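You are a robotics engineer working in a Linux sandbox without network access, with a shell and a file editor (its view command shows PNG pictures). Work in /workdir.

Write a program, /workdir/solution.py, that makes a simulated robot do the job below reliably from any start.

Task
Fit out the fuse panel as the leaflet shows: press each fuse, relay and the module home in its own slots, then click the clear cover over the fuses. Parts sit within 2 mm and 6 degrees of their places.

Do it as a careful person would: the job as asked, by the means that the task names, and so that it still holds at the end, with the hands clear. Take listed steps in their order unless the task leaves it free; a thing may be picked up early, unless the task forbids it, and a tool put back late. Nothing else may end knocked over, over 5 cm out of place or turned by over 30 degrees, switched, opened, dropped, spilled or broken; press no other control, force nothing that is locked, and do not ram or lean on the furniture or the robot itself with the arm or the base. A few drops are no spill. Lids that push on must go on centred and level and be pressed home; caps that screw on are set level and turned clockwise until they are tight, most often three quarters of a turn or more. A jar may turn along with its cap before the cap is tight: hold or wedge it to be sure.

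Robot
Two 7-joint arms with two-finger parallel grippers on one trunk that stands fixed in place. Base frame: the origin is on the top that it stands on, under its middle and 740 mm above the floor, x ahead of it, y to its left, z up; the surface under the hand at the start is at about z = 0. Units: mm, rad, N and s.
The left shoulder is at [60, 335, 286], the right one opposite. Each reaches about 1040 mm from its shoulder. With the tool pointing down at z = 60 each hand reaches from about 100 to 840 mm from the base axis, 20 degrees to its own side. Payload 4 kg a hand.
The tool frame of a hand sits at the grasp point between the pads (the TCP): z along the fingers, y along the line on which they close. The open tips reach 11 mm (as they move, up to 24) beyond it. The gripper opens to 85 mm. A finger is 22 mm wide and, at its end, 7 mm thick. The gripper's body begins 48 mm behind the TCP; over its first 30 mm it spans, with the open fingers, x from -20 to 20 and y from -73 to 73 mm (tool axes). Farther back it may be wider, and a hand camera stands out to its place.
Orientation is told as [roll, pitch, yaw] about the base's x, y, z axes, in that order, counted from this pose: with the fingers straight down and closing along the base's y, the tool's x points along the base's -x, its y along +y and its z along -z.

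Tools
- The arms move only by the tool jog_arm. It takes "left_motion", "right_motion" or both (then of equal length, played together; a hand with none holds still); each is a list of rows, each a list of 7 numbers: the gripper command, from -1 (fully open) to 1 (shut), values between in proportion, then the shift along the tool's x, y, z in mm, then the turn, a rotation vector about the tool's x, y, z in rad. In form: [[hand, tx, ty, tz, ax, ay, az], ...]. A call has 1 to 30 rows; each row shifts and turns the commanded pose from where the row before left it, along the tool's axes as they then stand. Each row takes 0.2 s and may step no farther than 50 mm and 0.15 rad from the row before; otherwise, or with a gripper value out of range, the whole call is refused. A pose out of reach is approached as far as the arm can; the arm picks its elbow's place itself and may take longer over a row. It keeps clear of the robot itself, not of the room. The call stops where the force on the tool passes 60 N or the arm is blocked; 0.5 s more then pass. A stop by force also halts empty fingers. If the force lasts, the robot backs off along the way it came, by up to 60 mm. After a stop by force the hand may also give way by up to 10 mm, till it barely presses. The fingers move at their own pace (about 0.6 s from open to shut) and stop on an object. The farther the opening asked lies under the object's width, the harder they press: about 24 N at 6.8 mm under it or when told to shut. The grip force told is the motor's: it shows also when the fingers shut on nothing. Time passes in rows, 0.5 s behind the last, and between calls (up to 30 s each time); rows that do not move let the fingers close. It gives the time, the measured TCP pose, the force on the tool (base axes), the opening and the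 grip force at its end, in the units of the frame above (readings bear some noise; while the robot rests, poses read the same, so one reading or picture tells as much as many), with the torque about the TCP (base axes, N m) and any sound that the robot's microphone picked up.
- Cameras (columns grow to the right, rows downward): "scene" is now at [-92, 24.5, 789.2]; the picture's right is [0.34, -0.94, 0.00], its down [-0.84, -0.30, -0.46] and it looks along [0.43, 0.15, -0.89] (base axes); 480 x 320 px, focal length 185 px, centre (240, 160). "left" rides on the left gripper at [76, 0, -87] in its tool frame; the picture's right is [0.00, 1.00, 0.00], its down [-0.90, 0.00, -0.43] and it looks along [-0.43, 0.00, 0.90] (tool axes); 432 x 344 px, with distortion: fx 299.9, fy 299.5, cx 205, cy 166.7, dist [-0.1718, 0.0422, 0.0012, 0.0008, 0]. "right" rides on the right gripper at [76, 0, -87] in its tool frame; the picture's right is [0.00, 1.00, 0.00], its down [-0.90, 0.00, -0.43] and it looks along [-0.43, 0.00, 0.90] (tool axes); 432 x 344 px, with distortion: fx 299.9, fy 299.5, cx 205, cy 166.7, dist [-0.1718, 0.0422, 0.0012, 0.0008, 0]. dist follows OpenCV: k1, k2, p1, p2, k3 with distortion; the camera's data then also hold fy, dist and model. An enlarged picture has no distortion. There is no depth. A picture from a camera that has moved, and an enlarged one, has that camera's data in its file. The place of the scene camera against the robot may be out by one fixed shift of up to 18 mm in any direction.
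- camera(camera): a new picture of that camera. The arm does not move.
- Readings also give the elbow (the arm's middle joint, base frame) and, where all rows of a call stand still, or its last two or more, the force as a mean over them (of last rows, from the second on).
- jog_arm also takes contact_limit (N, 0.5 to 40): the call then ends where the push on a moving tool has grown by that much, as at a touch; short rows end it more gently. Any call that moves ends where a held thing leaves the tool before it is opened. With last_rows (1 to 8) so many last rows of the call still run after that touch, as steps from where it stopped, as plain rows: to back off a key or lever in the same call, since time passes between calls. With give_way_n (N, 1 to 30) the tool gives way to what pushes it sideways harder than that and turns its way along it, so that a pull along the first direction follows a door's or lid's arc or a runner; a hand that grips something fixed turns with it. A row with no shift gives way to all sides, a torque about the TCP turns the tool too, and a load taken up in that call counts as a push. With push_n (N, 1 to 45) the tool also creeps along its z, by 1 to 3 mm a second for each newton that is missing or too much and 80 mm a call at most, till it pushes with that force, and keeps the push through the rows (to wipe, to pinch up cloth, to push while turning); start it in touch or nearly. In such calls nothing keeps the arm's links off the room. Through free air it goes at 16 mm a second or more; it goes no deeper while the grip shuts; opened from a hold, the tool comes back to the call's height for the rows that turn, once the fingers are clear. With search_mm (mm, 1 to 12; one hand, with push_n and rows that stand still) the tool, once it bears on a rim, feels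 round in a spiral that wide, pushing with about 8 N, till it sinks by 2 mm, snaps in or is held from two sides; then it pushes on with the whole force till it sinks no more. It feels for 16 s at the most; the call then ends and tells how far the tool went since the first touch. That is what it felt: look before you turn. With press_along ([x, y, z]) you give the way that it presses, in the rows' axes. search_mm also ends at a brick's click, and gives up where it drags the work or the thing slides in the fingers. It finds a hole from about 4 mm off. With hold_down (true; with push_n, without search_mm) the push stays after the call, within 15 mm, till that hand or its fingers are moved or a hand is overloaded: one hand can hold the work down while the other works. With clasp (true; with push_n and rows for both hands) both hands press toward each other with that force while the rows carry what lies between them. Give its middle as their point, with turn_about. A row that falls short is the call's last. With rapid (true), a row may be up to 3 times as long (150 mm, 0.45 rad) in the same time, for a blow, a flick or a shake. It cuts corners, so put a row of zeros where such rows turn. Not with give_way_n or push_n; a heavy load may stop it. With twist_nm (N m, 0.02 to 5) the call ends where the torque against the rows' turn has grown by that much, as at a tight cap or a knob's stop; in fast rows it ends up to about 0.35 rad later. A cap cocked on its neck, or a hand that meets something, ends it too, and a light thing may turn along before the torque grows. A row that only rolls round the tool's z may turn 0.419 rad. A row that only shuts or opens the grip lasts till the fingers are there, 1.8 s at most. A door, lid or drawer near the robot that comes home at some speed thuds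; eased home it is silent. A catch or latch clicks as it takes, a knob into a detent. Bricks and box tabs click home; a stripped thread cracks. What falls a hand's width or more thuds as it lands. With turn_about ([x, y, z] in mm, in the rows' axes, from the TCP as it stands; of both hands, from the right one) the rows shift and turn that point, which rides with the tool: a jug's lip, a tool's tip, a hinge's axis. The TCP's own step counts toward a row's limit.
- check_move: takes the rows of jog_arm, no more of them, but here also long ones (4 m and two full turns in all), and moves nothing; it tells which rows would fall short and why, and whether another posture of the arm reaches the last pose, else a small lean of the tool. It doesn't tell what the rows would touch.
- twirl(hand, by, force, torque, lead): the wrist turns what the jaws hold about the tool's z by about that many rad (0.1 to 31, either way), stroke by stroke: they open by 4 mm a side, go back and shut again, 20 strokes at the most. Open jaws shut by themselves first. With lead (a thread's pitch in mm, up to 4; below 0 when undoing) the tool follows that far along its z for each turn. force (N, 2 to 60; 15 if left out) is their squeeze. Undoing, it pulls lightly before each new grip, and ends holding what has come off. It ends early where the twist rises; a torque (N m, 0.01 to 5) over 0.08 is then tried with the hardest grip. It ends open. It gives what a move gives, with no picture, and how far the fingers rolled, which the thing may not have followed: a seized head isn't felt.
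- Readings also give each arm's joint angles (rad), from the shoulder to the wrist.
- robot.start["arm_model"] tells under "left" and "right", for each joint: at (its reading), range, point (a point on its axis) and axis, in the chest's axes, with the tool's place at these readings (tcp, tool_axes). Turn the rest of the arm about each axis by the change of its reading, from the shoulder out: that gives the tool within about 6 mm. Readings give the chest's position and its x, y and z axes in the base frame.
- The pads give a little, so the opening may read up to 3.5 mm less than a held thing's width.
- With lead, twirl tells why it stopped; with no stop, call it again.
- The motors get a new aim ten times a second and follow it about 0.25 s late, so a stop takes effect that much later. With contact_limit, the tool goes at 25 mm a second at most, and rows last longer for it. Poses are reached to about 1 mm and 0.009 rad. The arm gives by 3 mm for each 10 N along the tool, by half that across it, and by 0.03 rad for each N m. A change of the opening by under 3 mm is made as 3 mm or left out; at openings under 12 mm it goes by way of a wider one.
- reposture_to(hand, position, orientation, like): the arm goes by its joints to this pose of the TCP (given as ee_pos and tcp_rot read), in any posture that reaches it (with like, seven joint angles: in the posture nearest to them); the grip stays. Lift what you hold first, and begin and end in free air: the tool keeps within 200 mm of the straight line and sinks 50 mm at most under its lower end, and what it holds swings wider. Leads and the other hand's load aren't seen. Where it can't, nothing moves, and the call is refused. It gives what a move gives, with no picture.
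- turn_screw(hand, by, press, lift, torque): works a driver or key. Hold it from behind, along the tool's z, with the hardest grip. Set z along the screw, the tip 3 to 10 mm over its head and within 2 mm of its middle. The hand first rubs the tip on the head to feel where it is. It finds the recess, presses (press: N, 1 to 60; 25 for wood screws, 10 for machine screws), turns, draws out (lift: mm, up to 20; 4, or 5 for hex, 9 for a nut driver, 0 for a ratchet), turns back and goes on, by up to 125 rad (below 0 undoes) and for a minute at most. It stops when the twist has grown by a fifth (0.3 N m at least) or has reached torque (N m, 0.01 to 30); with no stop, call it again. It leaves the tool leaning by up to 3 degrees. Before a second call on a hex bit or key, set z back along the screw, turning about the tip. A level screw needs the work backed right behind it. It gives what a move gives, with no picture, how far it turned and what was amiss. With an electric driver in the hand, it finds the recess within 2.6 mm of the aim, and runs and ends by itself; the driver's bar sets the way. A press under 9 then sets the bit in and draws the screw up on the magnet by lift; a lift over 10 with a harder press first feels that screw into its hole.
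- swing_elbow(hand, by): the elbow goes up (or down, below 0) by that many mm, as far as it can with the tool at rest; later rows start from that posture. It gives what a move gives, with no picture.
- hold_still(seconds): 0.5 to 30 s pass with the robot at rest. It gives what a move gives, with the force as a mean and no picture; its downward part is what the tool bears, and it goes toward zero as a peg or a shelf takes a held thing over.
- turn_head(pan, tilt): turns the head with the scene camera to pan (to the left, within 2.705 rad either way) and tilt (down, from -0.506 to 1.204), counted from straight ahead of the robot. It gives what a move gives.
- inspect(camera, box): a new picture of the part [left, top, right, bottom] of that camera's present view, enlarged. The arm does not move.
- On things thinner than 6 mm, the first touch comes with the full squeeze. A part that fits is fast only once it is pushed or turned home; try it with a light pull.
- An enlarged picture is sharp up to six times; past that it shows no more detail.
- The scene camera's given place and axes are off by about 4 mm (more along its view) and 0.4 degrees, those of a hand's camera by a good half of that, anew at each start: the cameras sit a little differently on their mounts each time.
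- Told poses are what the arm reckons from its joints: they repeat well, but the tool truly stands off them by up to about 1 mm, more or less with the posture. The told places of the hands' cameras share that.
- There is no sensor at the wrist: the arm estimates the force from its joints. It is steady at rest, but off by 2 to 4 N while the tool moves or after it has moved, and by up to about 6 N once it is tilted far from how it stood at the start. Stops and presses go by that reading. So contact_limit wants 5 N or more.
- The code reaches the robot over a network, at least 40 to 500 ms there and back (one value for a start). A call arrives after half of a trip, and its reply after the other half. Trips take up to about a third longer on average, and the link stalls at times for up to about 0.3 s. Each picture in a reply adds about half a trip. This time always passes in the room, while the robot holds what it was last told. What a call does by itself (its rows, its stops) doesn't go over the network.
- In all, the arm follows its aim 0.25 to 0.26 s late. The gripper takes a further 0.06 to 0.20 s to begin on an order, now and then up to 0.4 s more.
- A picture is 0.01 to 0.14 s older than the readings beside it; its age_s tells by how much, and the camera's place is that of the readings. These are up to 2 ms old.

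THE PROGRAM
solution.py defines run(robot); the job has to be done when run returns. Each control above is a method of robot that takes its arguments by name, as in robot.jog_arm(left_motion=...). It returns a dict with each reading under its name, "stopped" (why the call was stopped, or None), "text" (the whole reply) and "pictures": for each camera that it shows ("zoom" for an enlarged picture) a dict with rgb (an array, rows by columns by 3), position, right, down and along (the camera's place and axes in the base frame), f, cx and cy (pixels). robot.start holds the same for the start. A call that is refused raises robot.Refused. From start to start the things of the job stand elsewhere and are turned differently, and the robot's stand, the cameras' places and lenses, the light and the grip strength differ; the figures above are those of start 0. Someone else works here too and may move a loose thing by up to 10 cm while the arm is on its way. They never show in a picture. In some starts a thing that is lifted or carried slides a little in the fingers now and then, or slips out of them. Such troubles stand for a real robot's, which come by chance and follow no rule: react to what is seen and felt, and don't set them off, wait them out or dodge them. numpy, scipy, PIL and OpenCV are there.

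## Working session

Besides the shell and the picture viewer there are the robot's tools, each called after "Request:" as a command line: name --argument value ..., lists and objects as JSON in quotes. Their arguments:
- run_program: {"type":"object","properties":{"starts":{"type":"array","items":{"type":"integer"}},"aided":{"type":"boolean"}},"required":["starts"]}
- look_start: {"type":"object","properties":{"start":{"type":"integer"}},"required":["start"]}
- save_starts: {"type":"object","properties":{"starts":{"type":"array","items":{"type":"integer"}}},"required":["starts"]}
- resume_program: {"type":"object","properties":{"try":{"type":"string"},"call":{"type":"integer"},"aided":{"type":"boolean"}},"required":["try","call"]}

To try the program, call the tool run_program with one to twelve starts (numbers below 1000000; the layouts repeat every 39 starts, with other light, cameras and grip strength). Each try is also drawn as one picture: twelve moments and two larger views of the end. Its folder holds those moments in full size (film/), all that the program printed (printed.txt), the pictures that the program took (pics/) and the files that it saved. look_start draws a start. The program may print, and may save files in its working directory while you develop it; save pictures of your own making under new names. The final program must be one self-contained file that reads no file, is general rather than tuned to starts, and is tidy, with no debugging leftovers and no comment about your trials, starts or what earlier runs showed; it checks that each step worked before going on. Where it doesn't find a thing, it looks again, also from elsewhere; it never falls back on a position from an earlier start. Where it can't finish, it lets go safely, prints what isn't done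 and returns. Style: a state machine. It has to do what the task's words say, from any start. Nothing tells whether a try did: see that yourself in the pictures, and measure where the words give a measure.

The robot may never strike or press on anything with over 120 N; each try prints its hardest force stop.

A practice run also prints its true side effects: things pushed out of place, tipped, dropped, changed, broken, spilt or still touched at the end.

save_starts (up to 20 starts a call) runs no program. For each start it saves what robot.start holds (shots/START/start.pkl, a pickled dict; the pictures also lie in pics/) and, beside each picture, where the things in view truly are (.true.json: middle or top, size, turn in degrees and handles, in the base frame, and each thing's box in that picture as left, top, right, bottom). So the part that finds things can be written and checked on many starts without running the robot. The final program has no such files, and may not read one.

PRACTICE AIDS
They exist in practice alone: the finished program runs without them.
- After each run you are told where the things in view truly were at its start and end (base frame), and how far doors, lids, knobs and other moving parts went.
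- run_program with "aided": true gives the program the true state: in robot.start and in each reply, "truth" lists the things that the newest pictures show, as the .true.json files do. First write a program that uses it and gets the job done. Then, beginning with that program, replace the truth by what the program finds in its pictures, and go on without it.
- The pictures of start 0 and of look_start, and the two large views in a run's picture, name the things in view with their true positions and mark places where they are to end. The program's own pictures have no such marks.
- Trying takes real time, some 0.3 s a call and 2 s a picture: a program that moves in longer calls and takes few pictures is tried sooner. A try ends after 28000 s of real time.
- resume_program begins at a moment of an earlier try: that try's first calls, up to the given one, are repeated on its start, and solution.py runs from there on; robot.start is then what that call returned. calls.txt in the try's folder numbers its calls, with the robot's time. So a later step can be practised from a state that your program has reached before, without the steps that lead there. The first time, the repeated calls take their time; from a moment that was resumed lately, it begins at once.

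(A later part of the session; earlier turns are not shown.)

```bash
cd /workdir && cat src/10_math.py src/20_shape.py src/30_fit.py
```

```text
"""Fits out the fuse panel.

The parts lie on their sides. One hand picks a part up from above and offers it to the other, which takes it by its
top, plugs it in and presses it home. Every pose comes from fitting a solid model of the thing to picture edges.
Poses are 4 x 4 matrices; lengths are in mm, angles in rad.
"""
import collections
import copy
import functools
import itertools
import re

import cv2
import numpy as np
from scipy.spatial.transform import Rotation

PI = np.pi
X, Y, Z = np.eye(3)


# ---------------------------------------------------------------------------------------------------------- poses

def pose(place=(0, 0, 0), axes=None):
    matrix = np.eye(4)
    matrix[:3, 3] = place
    if axes is not None:
        matrix[:3, :3] = axes
    return matrix


def shift(x=0.0, y=0.0, z=0.0):
    return pose((x, y, z))


def turn(axis, angle):
    return pose(axes=Rotation.from_rotvec(np.asarray(axis, float) * angle).as_matrix())


def frame(place, x_axis, z_axis):
    """The pose with this z axis whose x axis comes nearest to the given one."""
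    z_axis = unit(z_axis)
    y_axis = unit(np.cross(z_axis, x_axis))
    return pose(place, np.column_stack([np.cross(y_axis, z_axis), y_axis, z_axis]))


def pointing_down(place, heading):
    """The pose of a tool that points down, with its x axis (the camera's side) toward the heading."""
    return frame(place, toward(heading), -Z)


def toward(heading):
    return np.array([np.cos(heading), np.sin(heading), 0.0])


def heading_of(vector):
    return np.arctan2(vector[1], vector[0])


def inverse(matrix):
    return pose(-matrix[:3, :3].T @ matrix[:3, 3], matrix[:3, :3].T)


def apply(matrix, points):
    return np.asarray(points, float) @ matrix[:3, :3].T + matrix[:3, 3]


def rotvec(axes):
    return Rotation.from_matrix(axes[:3, :3]).as_rotvec()


def length(vectors):
    return np.linalg.norm(vectors, axis=-1)


def unit(vectors):
    vectors = np.asarray(vectors, float)
    return vectors / np.maximum(length(vectors), 1e-9)[..., None]


def wrap(angle):
    return (angle + PI) % (2 * PI) - PI


def apart(a, b, point=(0, 0, 0)):
    """How far a point of a body lies apart in two poses, and the angle between them."""
    return length(apply(a, point) - apply(b, point)), length(rotvec(a[:3, :3].T @ b[:3, :3]))


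# --------------------------------------------------------------------------------------------------- solid models

class Shape:
    """Convex solids and flat marks, with sample points along all their edges. `rolling` tells how freely a round
    thing may be turned about its z axis; the key edges of a `clear` thing show through it."""

    def __init__(self, spacing, rolling=0.0, clear=False):
        self.spacing, self.rolling, self.clear = spacing, rolling, clear
        self.samples = np.zeros((0, 16))
        self.planes = np.zeros((0, 4))
        self.first_plane = []
        self.corners = np.zeros((0, 3))

    def edge(self, a, b, normal_a, normal_b, radius=0.0, smooth=False, weight=1.0, key=False):
        """Adds sample rows: the point, the edge's direction, its two faces' normals, radius, smooth, weight, key."""
        span = length(b - a)
        count = max(1, int((span - 2 * radius) / self.spacing + 0.51))
        along = radius + (np.arange(count) + 0.5) / count * (span - 2 * radius)
        weight *= min(1.0, span / self.spacing)
        rest = np.r_[(b - a) / span, normal_a, normal_b, radius, smooth, weight, key]
        rows = np.column_stack([a + along[:, None] * (b - a) / span, np.tile(rest, (count, 1))])
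        self.samples = np.vstack([self.samples, rows])

    def solid(self, low, high, smooth=False, **style):
        """The hull of two matching rings of corners; a smooth one shows its side edges only as an outline."""
        low, high = np.asarray(low, float), np.asarray(high, float)
        middle = (low.mean(0) + high.mean(0)) / 2
        lid = np.cross(low[1] - low[0], low[2] - low[1])
        normals = unit(np.vstack([np.cross(np.roll(low, -1, 0) - low, high - low), lid, lid]))
        anchors = np.vstack([low, low[0], high[0]])
        normals *= np.sign(((anchors - middle) * normals).sum(1))[:, None]
        self.first_plane.append(len(self.planes))
        self.planes = np.vstack([self.planes, np.column_stack([normals, (anchors * normals).sum(1)])])
        if style.get("weight", 1) > 0:
            self.corners = np.vstack([self.corners, low, high])
        for i in range(len(low)):
            j = (i + 1) % len(low)
            self.edge(low[i], low[j], normals[i], normals[-2], **style)
            self.edge(high[i], high[j], normals[i], normals[-1], **style)
            self.edge(low[j], high[j], normals[i], normals[j], smooth=smooth, **style)
        return self

    def box(self, size_x, size_y, bottom, top, x=0.0, y=0.0, **style):
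        return self.solid(rectangle(size_x, size_y, bottom, x, y), rectangle(size_x, size_y, top, x, y), **style)

    def cone(self, low_radius, high_radius, bottom, top, x=0.0, y=0.0, **style):
        angles = np.arange(28) * 2 * PI / 28
        ring = np.column_stack([np.cos(angles), np.sin(angles), 0 * angles])
        return self.solid(ring * low_radius + (x, y, bottom), ring * high_radius + (x, y, top), smooth=True, **style)

    def blade(self, x, y, across, width, reach, thickness, bevel):
        """A flat contact that points down from z = 0 and is wide along `across`."""
        half = width / 2
        outline = [(-half, 0), (-half, bevel - reach), (bevel - half, -reach),
                   (half - bevel, -reach), (half, bevel - reach), (half, 0)]
        ring = np.array([(x, y, 0) + across * side + Z * depth for side, depth in outline])
        offset = np.cross(across, Z) * thickness / 2
        return self.solid(ring - offset, ring + offset, key=True)

    def mark(self, size_x, size_y, z, x=0.0, y=0.0, **style):
        ring = rectangle(size_x, size_y, z, x, y)
        for i in range(4):
            self.edge(ring[i - 1], ring[i], Z, Z, **style)
        return self

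    def include(self, other, place):
        """Adds another shape, shifted to a place; its edges count as plain ones at this shape's spacing."""
        samples, planes = other.samples.copy(), other.planes.copy()
        samples[:, :3] += place
        samples[:, 14:] *= (other.spacing / self.spacing, 0)
        planes[:, 3] += planes[:, :3] @ place
        self.first_plane += [len(self.planes) + first for first in other.first_plane]
        self.samples, self.planes = np.vstack([self.samples, samples]), np.vstack([self.planes, planes])

    @property
    def middle(self):
        return (self.corners.min(0) + self.corners.max(0)) / 2

    def crossings(self, points, ways, margin=0.0):
        """How far along the rays from the points each solid, grown by the margin, is entered and left."""
        slope = ways @ self.planes[:, :3].T
        slope[np.abs(slope) < 1e-9] = 1e-9
        reach = (self.planes[:, 3] + margin - 0.02 - points @ self.planes[:, :3].T) / slope
        return (np.maximum.reduceat(np.where(slope < 0, reach, 0), self.first_plane, axis=1),
                np.minimum.reduceat(np.where(slope > 0, reach, 1e6), self.first_plane, axis=1))

    def hides(self, points, eye, margin=0.0):
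        """Which points are hidden from the eye by the solids."""
        enter, leave = self.crossings(points, unit(eye - points), margin)
        return (np.minimum(leave, length(eye - points)[:, None]) - np.maximum(enter, 0) > 0.01).any(1)

    def clearance(self, points):
        """About how far each point lies outside the solids (below 0: inside)."""
        heights = points @ self.planes[:, :3].T - self.planes[:, 3]
        return np.maximum.reduceat(heights, self.first_plane, axis=1).min(1)

    def seen_from(self, eye):
        """Points, directions, weights and key flags of the edge samples that show from the eye."""
        rows = self.samples[(self.samples[:, 14] > 0)]
        sight = eye - rows[:, :3]
        faces = ((sight * rows[:, 6:9]).sum(1) > 0).astype(int) + ((sight * rows[:, 9:12]).sum(1) > 0)
        keep = (faces == 1) | ((faces == 2) & (rows[:, 13] == 0))
        keep[keep] = ~self.hides(rows[keep, :3], eye) | (rows[keep, 15] > 0) & self.clear
        rows, sight, outline = rows[keep], sight[keep], faces[keep] == 1
        outward = rows[:, 6:9] + rows[:, 9:12]
        bend = (rows[:, 6:9] * rows[:, 9:12]).sum(1, keepdims=True)
        sideways = unit(np.cross(rows[:, 3:6], sight))
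        sideways *= np.sign((sideways * outward).sum(1))[:, None]
        bulge = np.where(outline[:, None], sideways, unit(outward)) - outward / (1 + bend)
        crease = np.where(outline | (bend[:, 0] > 0.999), 1.0, 0.35)
        return rows[:, :3] + rows[:, 12:13] * bulge, rows[:, 3:6], rows[:, 14] * crease, rows[:, 15] > 0


def clearance(shape, where, others):
    """About the least distance from a shape to any of the others, given as pairs of shape and pose."""
    least = 1e3
    for other, there in others:
        across = inverse(there) @ where
        least = min(least, other.clearance(apply(across, shape.samples[:, :3])).min(),
                    shape.clearance(apply(inverse(across), other.samples[:, :3])).min())
    return least


def rectangle(size_x, size_y, z, x=0.0, y=0.0):
    return np.array([(x + i * size_x / 2, y + j * size_y / 2, z) for i, j in ((-1, -1), (1, -1), (1, 1), (-1, 1))])


# --------------------------------------------------------------------------------------- fitting models to pictures

class View:
    """An undistorted picture with its camera's pose and the things known to stand in front of it."""

    def __init__(self, picture, camera, blockers=()):
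        self.rgb = np.ascontiguousarray(picture["rgb"])
        self.focal = picture["f"]
        self.centre = np.array([picture["cx"], picture["cy"]]) - 0.5
        self.camera = camera
        self.blockers = list(blockers)
        self.size = np.array(self.rgb.shape[1::-1])
        red, green, blue = np.moveaxis(np.log(self.rgb.astype(np.float32) + 18), 2, 0)
        self.tones = np.dstack([(red + green + blue) / 3, 1.2 * (red - green), 1.2 * (blue - (red + green) / 2)])
        self.blurs = {}

    @property
    def eye(self):
        return self.camera[:3, 3]

    def moved(self, by, blockers=()):
        """The same view told in another frame, with further blockers given in that frame."""
        view = copy.copy(self)
        view.camera = by @ self.camera
        view.blockers = [(shape, by @ where) for shape, where in self.blockers] + list(blockers)
        return view

    def blurred(self, sigma):
        if sigma not in self.blurs:
            self.blurs[sigma] = cv2.GaussianBlur(self.tones, (0, 0), sigma)
        return self.blurs[sigma]

    def project(self, points):
        local = (np.asarray(points, float) - self.eye) @ self.camera[:3, :3]
        return self.centre + self.focal * local[..., :2] / np.maximum(local[..., 2:], 1)

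    def pixel_size(self, points):
        return (points - self.eye) @ self.camera[:3, 2] / self.focal

    def on_level(self, pixels, height):
        """Where the rays through these pixels meet a horizontal plane."""
        slopes = (np.asarray(pixels, float) - self.centre) / self.focal
        rays = np.concatenate([slopes, np.ones_like(slopes[..., :1])], -1) @ self.camera[:3, :3].T
        return self.eye + rays * (height - self.eye[2]) / np.minimum(rays[..., 2:], -1e-3)

    def shows(self, points, border=3):
        pixels = self.project(points)
        clear = ((pixels > border) & (pixels < self.size - 1 - border)).all(1)
        for shape, where in self.blockers:
            back = inverse(where)
            clear &= ~shape.hides(apply(back, points), apply(back, self.eye), 0.8)
        return clear

    def edges_of(self, shape, where):
        """Points, pixels, pixel normals, weights and key flags of a model's visible edge samples."""
        points, along, weights, keys = shape.seen_from(apply(inverse(where), self.eye))
        points = apply(where, points)
        clear = self.shows(points)
        points, along = points[clear], along[clear] @ where[:3, :3].T
        pixels = self.project(points)
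        run = self.project(points + 0.1 * along) - pixels
        weights = weights[clear] * np.minimum(1, length(run) * 10 * self.pixel_size(points))
        return points, pixels, unit(run[:, ::-1] * (1, -1)), weights, keys[clear]

    def find_edges(self, pixels, normals, reach):
        """For each sample the offset along its normal to the likeliest edge within reach, and its strength (0 to 1)."""
        sigma = 1.2 if reach < 9 else 2.0
        steps = np.arange(-int(reach) - 3, int(reach) + 4)
        across = pixels[:, None] + steps[:, None] * normals[:, None]
        along = normals[:, None, ::-1] * (1, -1)
        lanes = [cv2.remap(self.blurred(sigma), (across + along * side).astype(np.float32), None, cv2.INTER_LINEAR,
                           borderMode=cv2.BORDER_REPLICATE) for side in (-2, 0, 2)]
        profile = sum(lanes) / 3
        slope = length(profile[:, 2:] - profile[:, :-2])
        skew = length(lanes[2] - lanes[0])[:, 2:-2] / 2
        before, peak, after = slope[:, :-2], slope[:, 1:-1], slope[:, 2:]
        height = np.maximum(peak - 0.7 * skew, 0) * sigma / 1.2
        strength = height ** 2 / (height ** 2 + 0.035 ** 2) * ((peak >= before) & (peak > after))
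        merit = strength * (height + 1e-6) ** 0.25 * np.exp(-0.5 * (steps[2:-2] / (0.6 * reach)) ** 2)
        best = np.arange(len(pixels)), merit.argmax(1)
        curve = np.maximum(2 * peak[best] - before[best] - after[best], 1e-6)
        return steps[2:-2][best[1]] + np.clip((after[best] - before[best]) / (2 * curve), -0.5, 0.5), strength[best]


class Fit:
    """A fitted pose, with the share of its edges that the pictures bear out: of all, of the contacts' and of those
    that run across the picture."""

    def __init__(self, shape, views, where):
        self.pose = where
        rows = [np.zeros((4, 0))]
        for view in views:
            points, pixels, normals, weight, key = view.edges_of(shape, where)
            if len(points):
                slack = max(1.0, 0.22 / view.pixel_size(points).mean())
                offsets, strengths = view.find_edges(pixels, normals, 2 * slack)
                hits = strengths * np.exp(-0.5 * (offsets / slack) ** 2)
                rows.append([hits, weight, weight * key, weight * (np.abs(normals[:, 1]) > 0.8)])
        hits, *weights = np.hstack(rows)
        self.score, self.key_score, self.cross_score = weights @ hits / (np.sum(weights, 1) + (3, 1, 1))
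        self.merit = self.score + 0.5 * self.key_score


def refine(shape, views, guess, spread, reach=2.0, prior=None):
    """Pulls a model onto the edges within `reach` mm. `spread` tells how far it may stray from the prior pose:
    three shifts and three turns, along the axes of the views' frame."""
    prior = guess if prior is None else prior
    leeway = np.diag(np.asarray(spread, float) ** 2)
    leeway[3:, 3:] += shape.rolling ** 2 * np.outer(guess[:3, 2], guess[:3, 2])
    where, stiffness = guess, np.linalg.inv(leeway)
    for span in (reach, reach, reach / 2, reach / 4, 0.0):
        matches = []
        for view in views:
            points, pixels, normals, weights, _ = view.edges_of(shape, where)
            if len(points) < 4:
                continue
            size = view.pixel_size(points).mean()
            pixel_span = max(span / size, 0.35 / size, 2.5)
            offsets, strengths = view.find_edges(pixels, normals, pixel_span)
            targets = pixels + offsets[:, None] * normals
            planes = np.column_stack([normals, -((targets - view.centre) * normals).sum(1) / view.focal])
            weights = weights * strengths * min(1, 40 / weights.sum()) / max(0.1, 0.5 * size) ** 2
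            matches.append((apply(inverse(where), points), unit(planes) @ view.camera[:3, :3].T,
                            np.tile(view.eye, (len(points), 1)), weights, np.full(len(points), pixel_span * size)))
        if not matches:
            break
        local, planes, eyes, weights, spans = (np.concatenate(column) for column in zip(*matches))
        for tightness in (0.6, 0.4, 0.3):
            points, pivot = apply(where, local), apply(where, shape.middle)
            misses = ((points - eyes) * planes).sum(1)
            trust = weights / (1 + (misses / (tightness * spans)) ** 2) ** 2
            slopes = np.hstack([planes, np.cross(points - pivot, planes)])
            strayed = np.r_[pivot - apply(prior, shape.middle), rotvec(where[:3, :3] @ prior[:3, :3].T)]
            step = -np.linalg.solve(slopes.T * trust @ slopes + stiffness,
                                    slopes.T @ (trust * misses) + stiffness @ strayed)
            where = pose(pivot + step[:3]) @ turn(step[3:], 1) @ pose(-pivot) @ where
    return Fit(shape, views, where)


def edge_maps(view, shrink, border):
    """Edge strength in eight directions, on a smaller copy of the picture with an empty border."""
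    small = cv2.resize(view.blurred(1.2), None, fx=shrink, fy=shrink, interpolation=cv2.INTER_AREA)
    by_x, by_y = (cv2.Sobel(small, cv2.CV_32F, i, 1 - i) / 8 for i in (1, 0))
    xx, xy, yy = (by_x * by_x).sum(2), (by_x * by_y).sum(2), (by_y * by_y).sum(2)
    maps = []
    for angle in np.arange(8) * PI / 8:
        across = np.maximum(xx * np.cos(angle) ** 2 + xy * np.sin(2 * angle) + yy * np.sin(angle) ** 2, 0)
        height = np.maximum(np.sqrt(across) - 1.3 * np.sqrt(np.maximum(xx + yy - across, 0)), 0)
        strength = cv2.GaussianBlur((height / (height + 0.035)).astype(np.float32), (0, 0), 0.9)
        maps.append(np.pad(strength, border))
    return np.array(maps)


def search(shape, views, guesses, radius, spread, slide=Z, keep=6):
    """Slides each guessed pose by up to `radius` across the plane normal to `slide`, and refines the best ones."""
    view, grain = views[0], length(np.ptp(shape.corners, axis=0)) / 70
    size = view.pixel_size(apply(guesses[0], shape.middle))
    shrink = min(1.0, size / grain)
    border = int(radius * shrink / size) + 2
    maps = edge_maps(view, shrink, border)
    moves = np.array([move for move in itertools.product(range(1 - border, border), repeat=2)
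                      if np.hypot(*move) < border])
    ranked = []
    for guess in guesses:
        _, pixels, normals, weights, _ = view.edges_of(shape, guess)
        if weights.sum() < 8:
            continue
        cells = np.round((pixels + 0.5) * shrink - 0.5).astype(int) + border
        sectors = np.round(np.arctan2(normals[:, 1], normals[:, 0]) * 8 / PI).astype(int) % 8
        index = (sectors * maps.shape[1] + cells[:, 1]) * maps.shape[2] + cells[:, 0]
        scores = weights @ maps.take(index[:, None] + moves @ (1, maps.shape[2]), mode="clip") / weights.sum()
        middle = apply(guess, shape.middle)
        ray = view.camera[:3, :3] @ np.r_[(view.project(middle) + moves[scores.argmax()] / shrink - view.centre)
                                          / view.focal, 1]
        landed = view.eye + ray * ((middle - view.eye) @ slide) / (ray @ slide)
        ranked.append((scores.max(), pose(landed - middle) @ guess))
    ranked.sort(key=lambda entry: -entry[0])
    fits = [refine(shape, views, guess, spread, 3 * grain) for _, guess in ranked[:keep]]
    return sorted(fits, key=lambda fit: -fit.merit) or [Fit(shape, [], guesses[0])]
```

```bash
cd /workdir && cat src/40_models.py src/60_bench.py src/65_spot.py
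```

```text
# ------------------------------------------------------------------------------------------- the things of the job
# A part's frame lies in the middle of its seating face, z up, x and y along the panel's axes when it is plugged in.

RELAY_BLADES = ((0, 8.4, X), (0, -8.4, X), (-8.4, 0, X), (8, 0, Y))
FLASHER_BLADES = ((-2, 7.5, X), (-2, -7.5, X), (7, 0, Y))
FUSE_BLADES = ((0, 4.65, Y), (0, -4.65, Y))
MODULE_PLUGS = ((10, 20), (-14, 11))
PANEL_TOP, BLOCK_TOP, BLOCK_PLACE = 22.0, 29.0, (-29, 45)
HOLE_DEPTH, WIDE_SOCKET = 12.0, (-25, -46, PANEL_TOP)


class Kind:
    """What is known of one sort of part: its model, its body's size, how far its contacts reach, the turns about its
    axis in which it may lie, how much of its body the picking and the plugging hand cover, and how far from home its
    seat begins to resist."""

    def __init__(self, shape, size, reach, rolls, pick_cover, plug_cover, stall):
        self.shape, self.size, self.reach, self.rolls = shape, np.array(size, float), reach, rolls
        self.pick_cover, self.plug_cover, self.stall = pick_cover, plug_cover, stall
        self.height = self.size[2]
        self.centre = np.array([0, 0, self.height / 2])
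        self.flips = [turn(Z, angle) for angle in ((0, PI) if len(rolls) == 1 else (0,))]
        self.radius = length(shape.corners - self.centre).max()


def with_blades(shape, blades, *measures):
    for x, y, across in blades:
        shape.blade(x, y, across, *measures)
    return shape


def fuse_shape():
    shape = Shape(0.9).box(4.4, 18.3, 0, 10.2, radius=0.4).box(5.4, 19.1, 10.2, 12.3, radius=0.4)
    return with_blades(shape, FUSE_BLADES, 5.2, 6.5, 0.65, 1.1)


def relay_shape():
    return with_blades(Shape(1.6).box(28, 28, 0, 26, radius=0.8), RELAY_BLADES, 6.3, 11, 0.8, 1.15)


def flasher_shape():
    shape = Shape(1.6, rolling=0.2).cone(15.3, 15.3, 0, 3).cone(15, 15, 3, 32).cone(15, 13, 32, 34)
    return with_blades(shape, FLASHER_BLADES, 6.3, 11, 0.8, 1.15)


def module_shape():
    shape = Shape(2.5).box(24, 58, 0, 44, radius=1.5)
    for y, width in MODULE_PLUGS:
        shape.box(10, width, -11, 0, y=y, radius=0.5, key=True)
    return shape


def cover_shape():
    return Shape(3.0, clear=True).box(55.6, 87.6, 0, 23).box(8, 48, 23, 35, radius=1.0, key=True)


FUSE = Kind(fuse_shape(), (4.4, 18.3, 12.3), 6.5, [0], 5.0, 5.5, 4.7)
RELAY = Kind(relay_shape(), (28, 28, 26), 11, np.arange(4) * PI / 2, 10.5, 13, 5.5)
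FLASHER = Kind(flasher_shape(), (30, 30, 34), 11, np.arange(12) * PI / 6, 14, 17, 5.5)
MODULE = Kind(module_shape(), (24, 58, 44), 11, [0, PI], 20, 20, 5.5)
COVER = Kind(cover_shape(), (55.6, 87.6, 35), 0, [0], 0, 10, 4.0)
RIB_SIZE = np.array([8.0, 48.0, 12.0])

Step = collections.namedtuple("Step", "name kind colour seat")

# The leaflet's steps in their order, with the seats in the panel's frame.
LEAFLET = (
    Step("red fuse (LAMP 10)", FUSE, "red", (-14, 72, BLOCK_TOP)),
    Step("orange fuse (DIAL 5)", FUSE, "orange", (-14, 45, BLOCK_TOP)),
    Step("green fuse (MAIN 30)", FUSE, "green", (-14, 18, BLOCK_TOP)),
    Step("yellow fuse (FAN 20)", FUSE, "yellow", (-40, 72, BLOCK_TOP)),
    Step("blue fuse (IGN 15)", FUSE, "blue", (-40, 45, BLOCK_TOP)),
    Step("purple fuse (TAIL 3)", FUSE, "purple", (-40, 18, BLOCK_TOP)),
    Step("black relay (START)", RELAY, "grey", (33, 72, PANEL_TOP)),
    Step("blue relay (BEAM)", RELAY, "blue", (33, 26, PANEL_TOP)),
    Step("black relay (HORN)", RELAY, "grey", (33, -20, PANEL_TOP)),
    Step("ignition module", MODULE, "orange", (-25, -56, PANEL_TOP)),
    Step("flasher relay", FLASHER, "grey", (33, -70, PANEL_TOP)),
    Step("fuse cover", COVER, "grey", (*BLOCK_PLACE, PANEL_TOP)),
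)


def colours_of(kind):
    return {step.colour for step in LEAFLET if step.kind is kind}


def panel_shape():
    """The panel with the mouths of its slots; its frame lies on the bench under its middle, x toward the relays."""
    shape = Shape(2.0).box(120, 192, 4, PANEL_TOP).box(50, 82, PANEL_TOP, BLOCK_TOP, *BLOCK_PLACE)
    shape.samples[shape.samples[:, 2] < PANEL_TOP - 0.1, 14] = 0
    shape.box(127, 226, 0, 4, radius=1.0, weight=0.1)
    for _, kind, _, (x, y, z) in LEAFLET:
        blades = {FUSE: FUSE_BLADES, RELAY: RELAY_BLADES, FLASHER: FLASHER_BLADES}.get(kind, ())
        wide, narrow = (8.0, 3.6) if kind is FUSE else (8.85, 3.3)
        for blade_x, blade_y, across in blades:
            size = (wide, narrow) if across is X else (narrow, wide)
            shape.mark(*size, z, x + blade_x, y + blade_y, key=True)
        for plug_y, width in MODULE_PLUGS if kind is MODULE else ():
            shape.mark(13.1, width + 2.3, z, x, y + plug_y, key=True)
    return shape


def fixture_shape():
    """The panel, its bolts and the three wooden holders beside it."""
    shape = Shape(3.0).box(120, 192, 4, PANEL_TOP).box(50, 82, PANEL_TOP, BLOCK_TOP, *BLOCK_PLACE).box(127, 226, 0, 4)
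    for x, y in itertools.product((-51, 51), (-104.5, 104.5)):
        shape.box(10, 10, 4, 9, x, y)
    return shape.box(108, 108, 0, 14, -10, -200).box(52, 88, 0, 14, 103, -190).box(116, 96, 0, 14, -6, 195)


def surroundings_shape():
    """The room to keep out of, in the panel's frame: the wire spool, the gearbox station and the window."""
    shape = Shape(12.0).cone(75, 75, 0, 125, 335, 420).box(32, 84, 0, 116, 168, -490).box(50, 110, 0, 25, 168, -490)
    for radius, x, y in ((24, 38, -390), (20, 83, -455), (27, -7, -460)):
        shape.cone(radius, radius, 0, 20, x, y)
    shape.spacing = 2000.0
    return shape.box(300, 520, 0, 25, 90, -775).box(220, 460, 0, 270, 350, -680).box(100, 2400, 0, 900, 480)


def feet_shape():
    """The feet of the head's post and of the two arms."""
    return Shape(10.0).cone(51, 51, -200, 400).cone(46, 46, -200, 400, 60, 330).cone(46, 46, -200, 400, 60, -330)


def leaflet_shape():
    """The leaning sheet; its frame lies in the middle of its foot, x toward its back."""
    return Shape(8.0).solid(rectangle(200, 420, 0, x=100), rectangle(4, 420, 265, x=137))


PANEL, FIXTURE, SURROUNDINGS = panel_shape(), fixture_shape(), surroundings_shape()
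BENCH_TOP, FEET, SHEET = Shape(2000.0).box(3000, 3000, -50, 0), feet_shape(), leaflet_shape()


# ------------------------------------------------------------------------------------------------------ the gripper

PAD_HALF, PAD_ROUND = 11.0, 5.2
CAMERA_MOUNT = frame((76, 0, -87), Y, (-0.4302, 0, 0.9027))


def tip_depth(opening):
    """How far the fingertips reach beyond the TCP."""
    return np.sqrt(58.1 ** 2 - (opening / 2 - 5.2) ** 2) - 33.5


def fingertip(opening, lean, onto=16):
    """The tool's pose in a frame that lies under its lowest point, z down, when it leans about its closing line. The
    frame moves from the pads' middle toward their lower corner by `onto` mm for each rad of lean."""
    foot = np.clip(-onto * lean, -PAD_HALF, PAD_HALF)
    overhang = (PAD_HALF - abs(foot)) * abs(np.sin(lean))
    return shift(z=-overhang) @ turn(Y, lean) @ shift(-foot, 0, -tip_depth(opening))


def add_hand(shape, opening):
    """Adds the pads' backings, the knuckles, the gripper's body, the camera and the wrist."""
    tip = tip_depth(opening)
    shape.spacing = 4.0
    for side in (-1, 1):
        shape.box(15, 7.5, tip - 37.5, tip - 6, y=side * (opening / 2 + 10.4), weight=0)
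        shape.box(39, 28, tip - 62, tip - 35, y=side * (opening / 2 + 17), weight=0)
    shape.spacing = 12.0
    shape.box(40, 132, -85, -48, weight=0).box(76, 76, -150, -78, weight=0).box(88, 88, -330, -150, weight=0)
    return shape


@functools.lru_cache(maxsize=64)
def pad_shape(opening):
    """The hand as a camera sees it: only the pads have edges to be fitted."""
    tip, shape = tip_depth(opening), Shape(1.2)
    arc = [(PAD_HALF + PAD_ROUND * (np.cos(a) - 1), tip + PAD_ROUND * (np.sin(a) - 1))
           for a in np.linspace(0, PI / 2, 7)]
    outline = [(PAD_HALF, tip - 37.45)] + arc + [(-x, z) for x, z in arc[::-1]] + [(-PAD_HALF, tip - 37.45)]
    for side, layer in itertools.product((-1, 1), ((0.1, 1.6), (1.6, 6.7))):
        shape.solid(*([(x, side * (opening / 2 + depth), z) for x, z in outline] for depth in layer), smooth=True)
    heel = shape.samples[:, 2] < tip - 37.4
    shape.samples[heel, 13] = 0
    shape.samples[heel & (shape.samples[:, 0] < PAD_HALF - 0.1), 14] = 0
    return add_hand(shape, opening)


@functools.lru_cache(maxsize=64)
def hand_shape(opening, trim=0.0):
    """The room that the hand takes up, with its fingertips shorter by `trim`."""
    tip, shape = tip_depth(opening), Shape(2.0)
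    for side in (-1, 1):
        shape.box(2 * PAD_HALF, 6.7, tip - 37.45, tip - trim, y=side * (opening / 2 + 3.35))
    return add_hand(shape, opening)


@functools.lru_cache(maxsize=64)
def whole_hand_shape(opening, trim=0.0):
    return copy.deepcopy(hand_shape(opening, trim)).box(66, 50, -128, -72, x=68)


# -------------------------------------------------------------------------------------------------------- the bench

# In the panel's frame: where the hands meet, the bench's near edge (x) and its left end (y).
MEETING_PLACE = np.array([130.0, 0.0, 95.0])
NEAR_EDGE, LEFT_END = -320.0, 585.0
EDGE_MARGIN = 150.0


class Thing:
    """A part as it was last seen."""

    def __init__(self, kind, colour, where):
        self.kind, self.colour, self.pose = kind, colour, where

    @property
    def place(self):
        return apply(self.pose, self.kind.centre)

    def suits(self, step):
        return (self.kind, self.colour) == (step.kind, step.colour)

    def covers(self, place, eye):
        """Whether a place that is seen from the eye may be a spot on this part."""
        back = inverse(self.pose)
        return self.kind.shape.hides(apply(back, [place + 5 * unit(place - eye)]), apply(back, eye), 2)[0]


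class Bench:
    """Where everything is known to be."""

    def __init__(self):
        self.panel = self.sheet = None
        self.loose, self.fitted, self.taken_places, self.tight_places = [], [], [], []

    def seat(self, step):
        return self.panel @ pose(step.seat)

    @property
    def open_steps(self):
        return [step for step in LEAFLET if step not in self.fitted]

    @property
    def things(self):
        return self.loose + [Thing(step.kind, step.colour, self.seat(step)) for step in self.fitted]

    @property
    def furniture(self):
        found = [(FEET, np.eye(4)), (SURROUNDINGS, self.panel), (SHEET, self.sheet)]
        return [(shape, where) for shape, where in found if where is not None]

    @property
    def tall_obstacles(self):
        return [(BENCH_TOP, np.eye(4))] + self.furniture

    def low_obstacles(self, place, *without, within=130):
        return [(FIXTURE, self.panel)] + [(thing.kind.shape, thing.pose) for thing in self.things
                                          if thing not in without and length(thing.place[:2] - place[:2]) < within]

    def obstacles(self, place, *without):
        return self.tall_obstacles + self.low_obstacles(place, *without)

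    def neighbours(self, thing):
        """The loose parts that lie within a hand's breadth of one, the nearest first."""
        gaps = {other: clearance(thing.kind.shape, thing.pose, [(other.kind.shape, other.pose)])
                for other in self.loose if other is not thing}
        return sorted((other for other in gaps if gaps[other] < 40), key=gaps.get)

    def hidden_share(self, thing, eye):
        """How much of a part the things round it hide from an eye."""
        body = apply(thing.pose, thing.kind.centre + CELLS[::37] * thing.kind.size)
        return np.any([shape.hides(apply(inverse(where), body), apply(inverse(where), eye))
                       for shape, where in self.low_obstacles(thing.place, thing)], 0).mean()

    def explains(self, place, colour, eye, doubting):
        """Whether a spot belongs to a known part. In doubt, a loose one counts only if its colour is the same."""
        return any(thing.covers(place, eye) and not (doubting and thing in self.loose and thing.colour != colour)
                   for thing in self.things)

    def in_socket(self, thing):
        """Whether a part is a fuse that has got into the module's wider socket."""
        return thing.kind is FUSE and np.abs(thing.place - apply(self.panel, WIDE_SOCKET)).max() < 9

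    def grasps(self, thing):
        found = grasps_of(thing) + (socket_grasps(self.panel) if self.in_socket(thing) else [])
        return found if thing.kind is COVER else found + drags_of(thing)

    def floor(self, kind, points, without=None):
        """The height of the highest surface that could bear a kind of part under each point, give or take a few mm."""
        supports = [(FIXTURE, self.panel)] + [(thing.kind.shape, thing.pose) for thing in self.things
                                              if thing.kind.radius > kind.radius and thing.kind is not without]
        heights, sky = np.zeros(len(points)), 200
        for shape, where in supports:
            enter, leave = shape.crossings(apply(inverse(where), points * (1, 1, 0) + sky * Z), -where[2:3, :3])
            tops = np.where(enter < leave, sky - enter, 0)
            tops[points[:, 2:] < tops - np.clip(0.3 * tops, 3, 7)] = 0
            heights = np.maximum(heights, tops.max(1))
        return heights

    def footings(self, kind, view, place):
        """The likely points of support of a part that the view shows at a place; it may be seen through the cover."""
        rise, levels = kind.size[0] / 2, np.arange(60.0, -1, -1)
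        feet = np.array([view.on_level(view.project(place), level + rise) for level in levels]) - rise * Z
        return feet[list({np.argmax(self.floor(kind, feet, without) >= levels - 0.5) for without in (None, COVER)})]

    def settled(self, kind, where, eye):
        """A fitted pose slid along the line of sight till it rests on what lies under it. An upright part is left
        as it is, since its contacts may reach into a hole."""
        if kind.reach and where[2, 2] > 0.75:
            return where
        corners = apply(where, kind.shape.corners)
        gap = (corners[:, 2] - self.floor(kind, corners)).min()
        sight = apply(where, kind.centre) - eye
        return pose(-sight * gap / sight[2]) @ where if abs(gap) < 4 + length(sight) / 100 else where

    def overstep(self, place):
        """How far a place lies out in the margin along the bench's edges."""
        x, y, _ = apply(inverse(self.panel), place)
        return max(EDGE_MARGIN - min(x - NEAR_EDGE, LEFT_END - y), 0)

    def free_places(self, hands):
        """Places on the bare bench that the hands reach well, the roomiest first."""
        places = apply(self.panel, list(itertools.product(range(-150, 190, 20), range(-340, 341, 20), [8.0])))
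        room = np.full(len(places), 55.0)
        for shape, where in self.furniture + [(FIXTURE, self.panel)] + [
                (thing.kind.shape, thing.pose) for thing in self.loose]:
            room = np.minimum(room, shape.clearance(apply(inverse(where), places)))
        for place in self.taken_places:
            room = np.minimum(room, length(places - place) - 50)
        stretch = np.max([np.abs(length(places[:, :2] - hand.shoulder[:2]) - 470) for hand in hands], 0)
        merits = (room - 0.03 * length(places - apply(self.panel, MEETING_PLACE)) - np.maximum(stretch - 170, 0)
                  - np.maximum(130 - FEET.clearance(places), 0))
        return places[np.argsort(-merits)] * (1, 1, 0)

    def ways_out(self, thing, off_centre):
        """The level shifts by which a part can be dragged without running into anything or nearing the bench's edge,
        the roomiest end first; places that have proved too tight come later. A part that is pressed off its centre
        tips over when it is drawn to that side."""
        shape, low = thing.kind.shape, self.low_obstacles(thing.place, thing, within=260)
        outline = apply(thing.pose, np.vstack([shape.corners, shape.samples[::5, :3]])) + 1.5 * Z
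        ring = np.array([(thing.kind.radius + gap) * toward(angle) for gap in (0, 8, 16, 24)
                         for angle in np.arange(12) * PI / 6])
        tall, found = self.furniture, []

        def room(points, obstacles):
            return np.min([other.clearance(apply(inverse(where), points)) for other, where in obstacles], 0)

        for heading in np.arange(16) * PI / 8:
            for distance in [*range(5, 80, 5), *range(80, 161, 10)]:
                way = distance * toward(heading)
                end = (thing.place + way)[None]
                if (room(outline + way, low + tall).min() < min(0, room(outline, low + tall).min()) - 0.3
                        or self.overstep(end[0]) > self.overstep(thing.place) + 2):
                    break
                around = end * (1, 1, 0) + ring + (self.floor(thing.kind, end)[0] + 2) * Z
                crowding = (room(around, low + tall) < 0).mean()
                cost = 100 * crowding - 0.3 * min(room(end, tall)[0], 100) + 0.05 * distance
                cost += 15 * sum(length(end[0] - place) < 15 for place in self.tight_places)
                cost += 0.3 * self.overstep(end[0])
                found.append((cost + 25 * max(off_centre @ toward(heading), 0), way))
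        return [way for _, way in sorted(found, key=lambda entry: entry[0]) if length(way) > 14]


# ------------------------------------------------------------------------------------------------- spotting the parts

HUES = {"red": 350, "orange": 30, "yellow": 49, "green": 135, "blue": 218, "purple": 268}
CELLS = np.array(list(itertools.product((np.arange(10) + 0.5) / 10 - 0.5, repeat=3)))
LAST = [0, 0, 0]

# For each size of spot: how far round it the bench is bare, the contrast that it usually has, and what it may be.
SPOT_SIZES = ((18, 0.35, (FUSE,)), (32, 0.27, (RELAY, FLASHER)), (60, 0.19, (COVER,)), (32, 0.5, (COVER,)))


def top_view(view, middle, radius, step, height):
    """A picture's tones as seen from straight above, the points that they belong to, and which of these show."""
    offsets = np.arange(-radius, radius + 1, step)
    points = np.stack([*np.meshgrid(offsets, offsets), np.zeros((len(offsets),) * 2)], -1) + (*middle[:2], height)
    tones = cv2.remap(view.blurred(1.2), view.project(points).astype(np.float32), None, cv2.INTER_LINEAR)
    coarse = points[::3, ::3]
    shown = view.shows(coarse.reshape(-1, 3)).reshape(coarse.shape[:2])
    return tones, points, shown.repeat(3, 0).repeat(3, 1)[:len(offsets), :len(offsets)]


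def peaks(scores, least, apart_by):
    """The cells that beat all others near them, the best first."""
    best = cv2.dilate(scores.astype(np.float32), np.ones((2 * apart_by + 1,) * 2))
    cells = np.argwhere((scores.astype(np.float32) >= best) & (scores > least))
    return sorted(map(tuple, cells), key=lambda cell: -scores[cell])


def spots(view, middle, radius, size, least, sides):
    """Places whose colour differs from what lies about `size` mm round them, the plainest first. Of twelve sides,
    so many count as `sides` tells: those that differ least."""
    cells = 8
    tones, points, shown = top_view(view, middle, radius + size, size / cells, min(20, size - 12))
    tones = cv2.GaussianBlur(tones * np.float32((0.3, 1, 1)), (0, 0), 1.2)
    contrasts = []
    for angle in np.arange(12) * PI / 6:
        roll = np.round(cells * toward(angle)[:2]).astype(int)
        contrast = length(tones - np.roll(tones, roll, (0, 1)))
        contrasts.append(np.where(np.roll(shown, roll, (0, 1)), contrast, np.inf))
    contrasts = np.sort(contrasts, 0)
    scores = np.where(shown & np.isfinite(contrasts[8]), contrasts[:sides].mean(0), 0)
    scores, points = scores[cells:-cells, cells:-cells], points[cells:-cells, cells:-cells]
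    return [points[cell] for cell in peaks(scores, least, 5)]


def red_patches(view, middle, radius, least):
    """Places where a patch of the module's size is redder than the bench, the reddest first."""
    tones, points, shown = top_view(view, middle, radius + 25, 5, 20)
    redness = np.clip(tones[..., 1] - np.median(tones[..., 1]), 0, 0.4) * shown
    return [points[cell] for cell in peaks(cv2.blur(redness, (11, 11)), least, 8)]


def panel_places(view):
    """Places where a grey slab of the panel's size lies on the yellowish bench, the likeliest first."""
    step = 6
    tones, points, shown = top_view(view, (300, 0), 720, step, PANEL_TOP)
    greyness = np.where(shown, tones[..., 2], 0).astype(np.float32)
    sides = [np.roll(cv2.blur(greyness, box), roll, (0, 1))
             for box, roll in (((5, 30), (0, 14)), ((5, 30), (0, -14)), ((20, 5), (23, 0)), ((20, 5), (-23, 0)))]
    scores = cv2.blur(greyness, (19, 31)) - np.sort(sides, 0)[1:].mean(0)
    return [points[cell] * (1, 1, 0) for cell in peaks(scores * (np.abs(points[..., 0] - 300) < 200), 0.05, 10)]


def colours_at(view, points):
    """The colours that the view shows at these points, and how vivid each is."""
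    pixels = view.project(points[view.shows(points)]).round().astype(int)
    colours = view.rgb[pixels[:, 1], pixels[:, 0]].astype(float) if len(pixels) else np.zeros((1, 3))
    return colours, np.ptp(colours, axis=1) / (colours.max(1) + 150)


def colour_at(view, points, vivid=False):
    """The name of the colour that the view shows at these points, or at the most vivid of them: glare washes out
    a fuse's upper face, but not its sides. Overexposed orange looks yellow, so a yellow that bright counts as white."""
    colours, vividness = colours_at(view, points)
    brightness = colours.max(1)
    if not brightness.any():
        return None
    if vivid:
        colours = colours[vividness >= np.percentile(vividness, 90)]
    else:
        colours = colours[brightness <= max(240, np.percentile(brightness, 20))]
    hue, saturation, value = cv2.cvtColor(np.median(colours, 0).astype(np.float32)[None, None], cv2.COLOR_RGB2HSV)[0, 0]
    LAST[:] = hue, saturation, value
    name = min(HUES, key=lambda name: abs(wrap(np.radians(hue - HUES[name]))))
    palest = 0.42 if name == "orange" else 0.2 if name == "yellow" and vivid else 0.3
    faintest = 0.06 if vivid else 0.15
    overexposed = vivid and name == "yellow" and value > 249
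    if saturation > palest and saturation * value / (value + 150) > faintest and not overexposed:
        return name
    return "white" if vivid and value > 205 else "grey"


def colour_of(view, kind, where):
    inside = kind.size - 0.8 if kind is FUSE else (0.9 if kind is MODULE else 0.7) * kind.size
    colour = colour_at(view, apply(where, kind.centre + CELLS * inside), vivid=kind in (FUSE, MODULE))
    return "orange" if kind is MODULE and colour == "red" else colour


def standing_out(view, kind, where):
    """By how much a part's body differs more from nearly all that lies round it than it does in itself."""
    points = apply(where, kind.centre + CELLS * kind.size)
    pixels = view.project(points[view.shows(points)])
    if len(pixels) < 0.15 * len(points):
        return 0.0
    outside = cv2.fillConvexPoly(np.ones(view.rgb.shape[:2], np.uint8), cv2.convexHull(pixels.astype(np.int32)), 0)
    distances = cv2.distanceTransform(outside, cv2.DIST_L2, 3) * view.pixel_size(points).mean() / np.sqrt(kind.radius)
    tones = view.blurred(1.2) * (0.3, 1, 1)
    contrasts = length(tones - np.median(tones[distances == 0], 0))
    return np.percentile(contrasts[(distances > 0.5) & (distances < 1)], 15) - np.median(contrasts[distances == 0])


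def resting_poses(kind, place, odd):
    """The poses in which a part usually rests at a place, or the odd ones: tilted, on end or sunk in a hole."""
    lying = [turn(Y, PI / 2) @ turn(Z, roll) for roll in kind.rolls[::1 + 2 * (kind is FLASHER)]]
    attitudes = [np.eye(4)] if kind is COVER else lying
    if odd:
        tilt = 0.55 if kind is FUSE else 0.3
        attitudes = [turn(axis, tilt) @ attitude for attitude in attitudes[:2] for axis in (X, Y, -X, -Y)]
        attitudes += [turn(X, PI), turn(X, PI / 2)]
        attitudes += [turn(Y, PI / 2), turn(Y, PI - 0.4)] if kind is COVER else [np.eye(4)]
    rests = [(attitude, 0) for attitude in attitudes]
    if odd and kind is not COVER and place[2] > 10:
        rests += [(turn(Y, tilt), HOLE_DEPTH) for tilt in ((0, 0.5) if kind is FUSE else (0,))]
    return [pose(place - Z * (apply(attitude, kind.shape.corners - kind.centre)[:, 2].min() + sunk))
            @ turn(Z, heading) @ attitude @ pose(-kind.centre)
            for attitude, sunk in rests for heading in np.arange(24) * PI / 12]


def recognise(kind, view, place, odd):
    """The best fit of a kind of part that rests near a place."""
    tilt = 0.25 if odd else 0.06
    return search(kind.shape, [view], resting_poses(kind, place, odd), 4 + kind.radius / 2,
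                  (9, 9, 3, tilt, tilt, 1))[0]


def rolled(kind, where):
    """The poses that a part's body can't tell from the given one."""
    return [where @ turn(Z, roll) for roll in kind.rolls]
```

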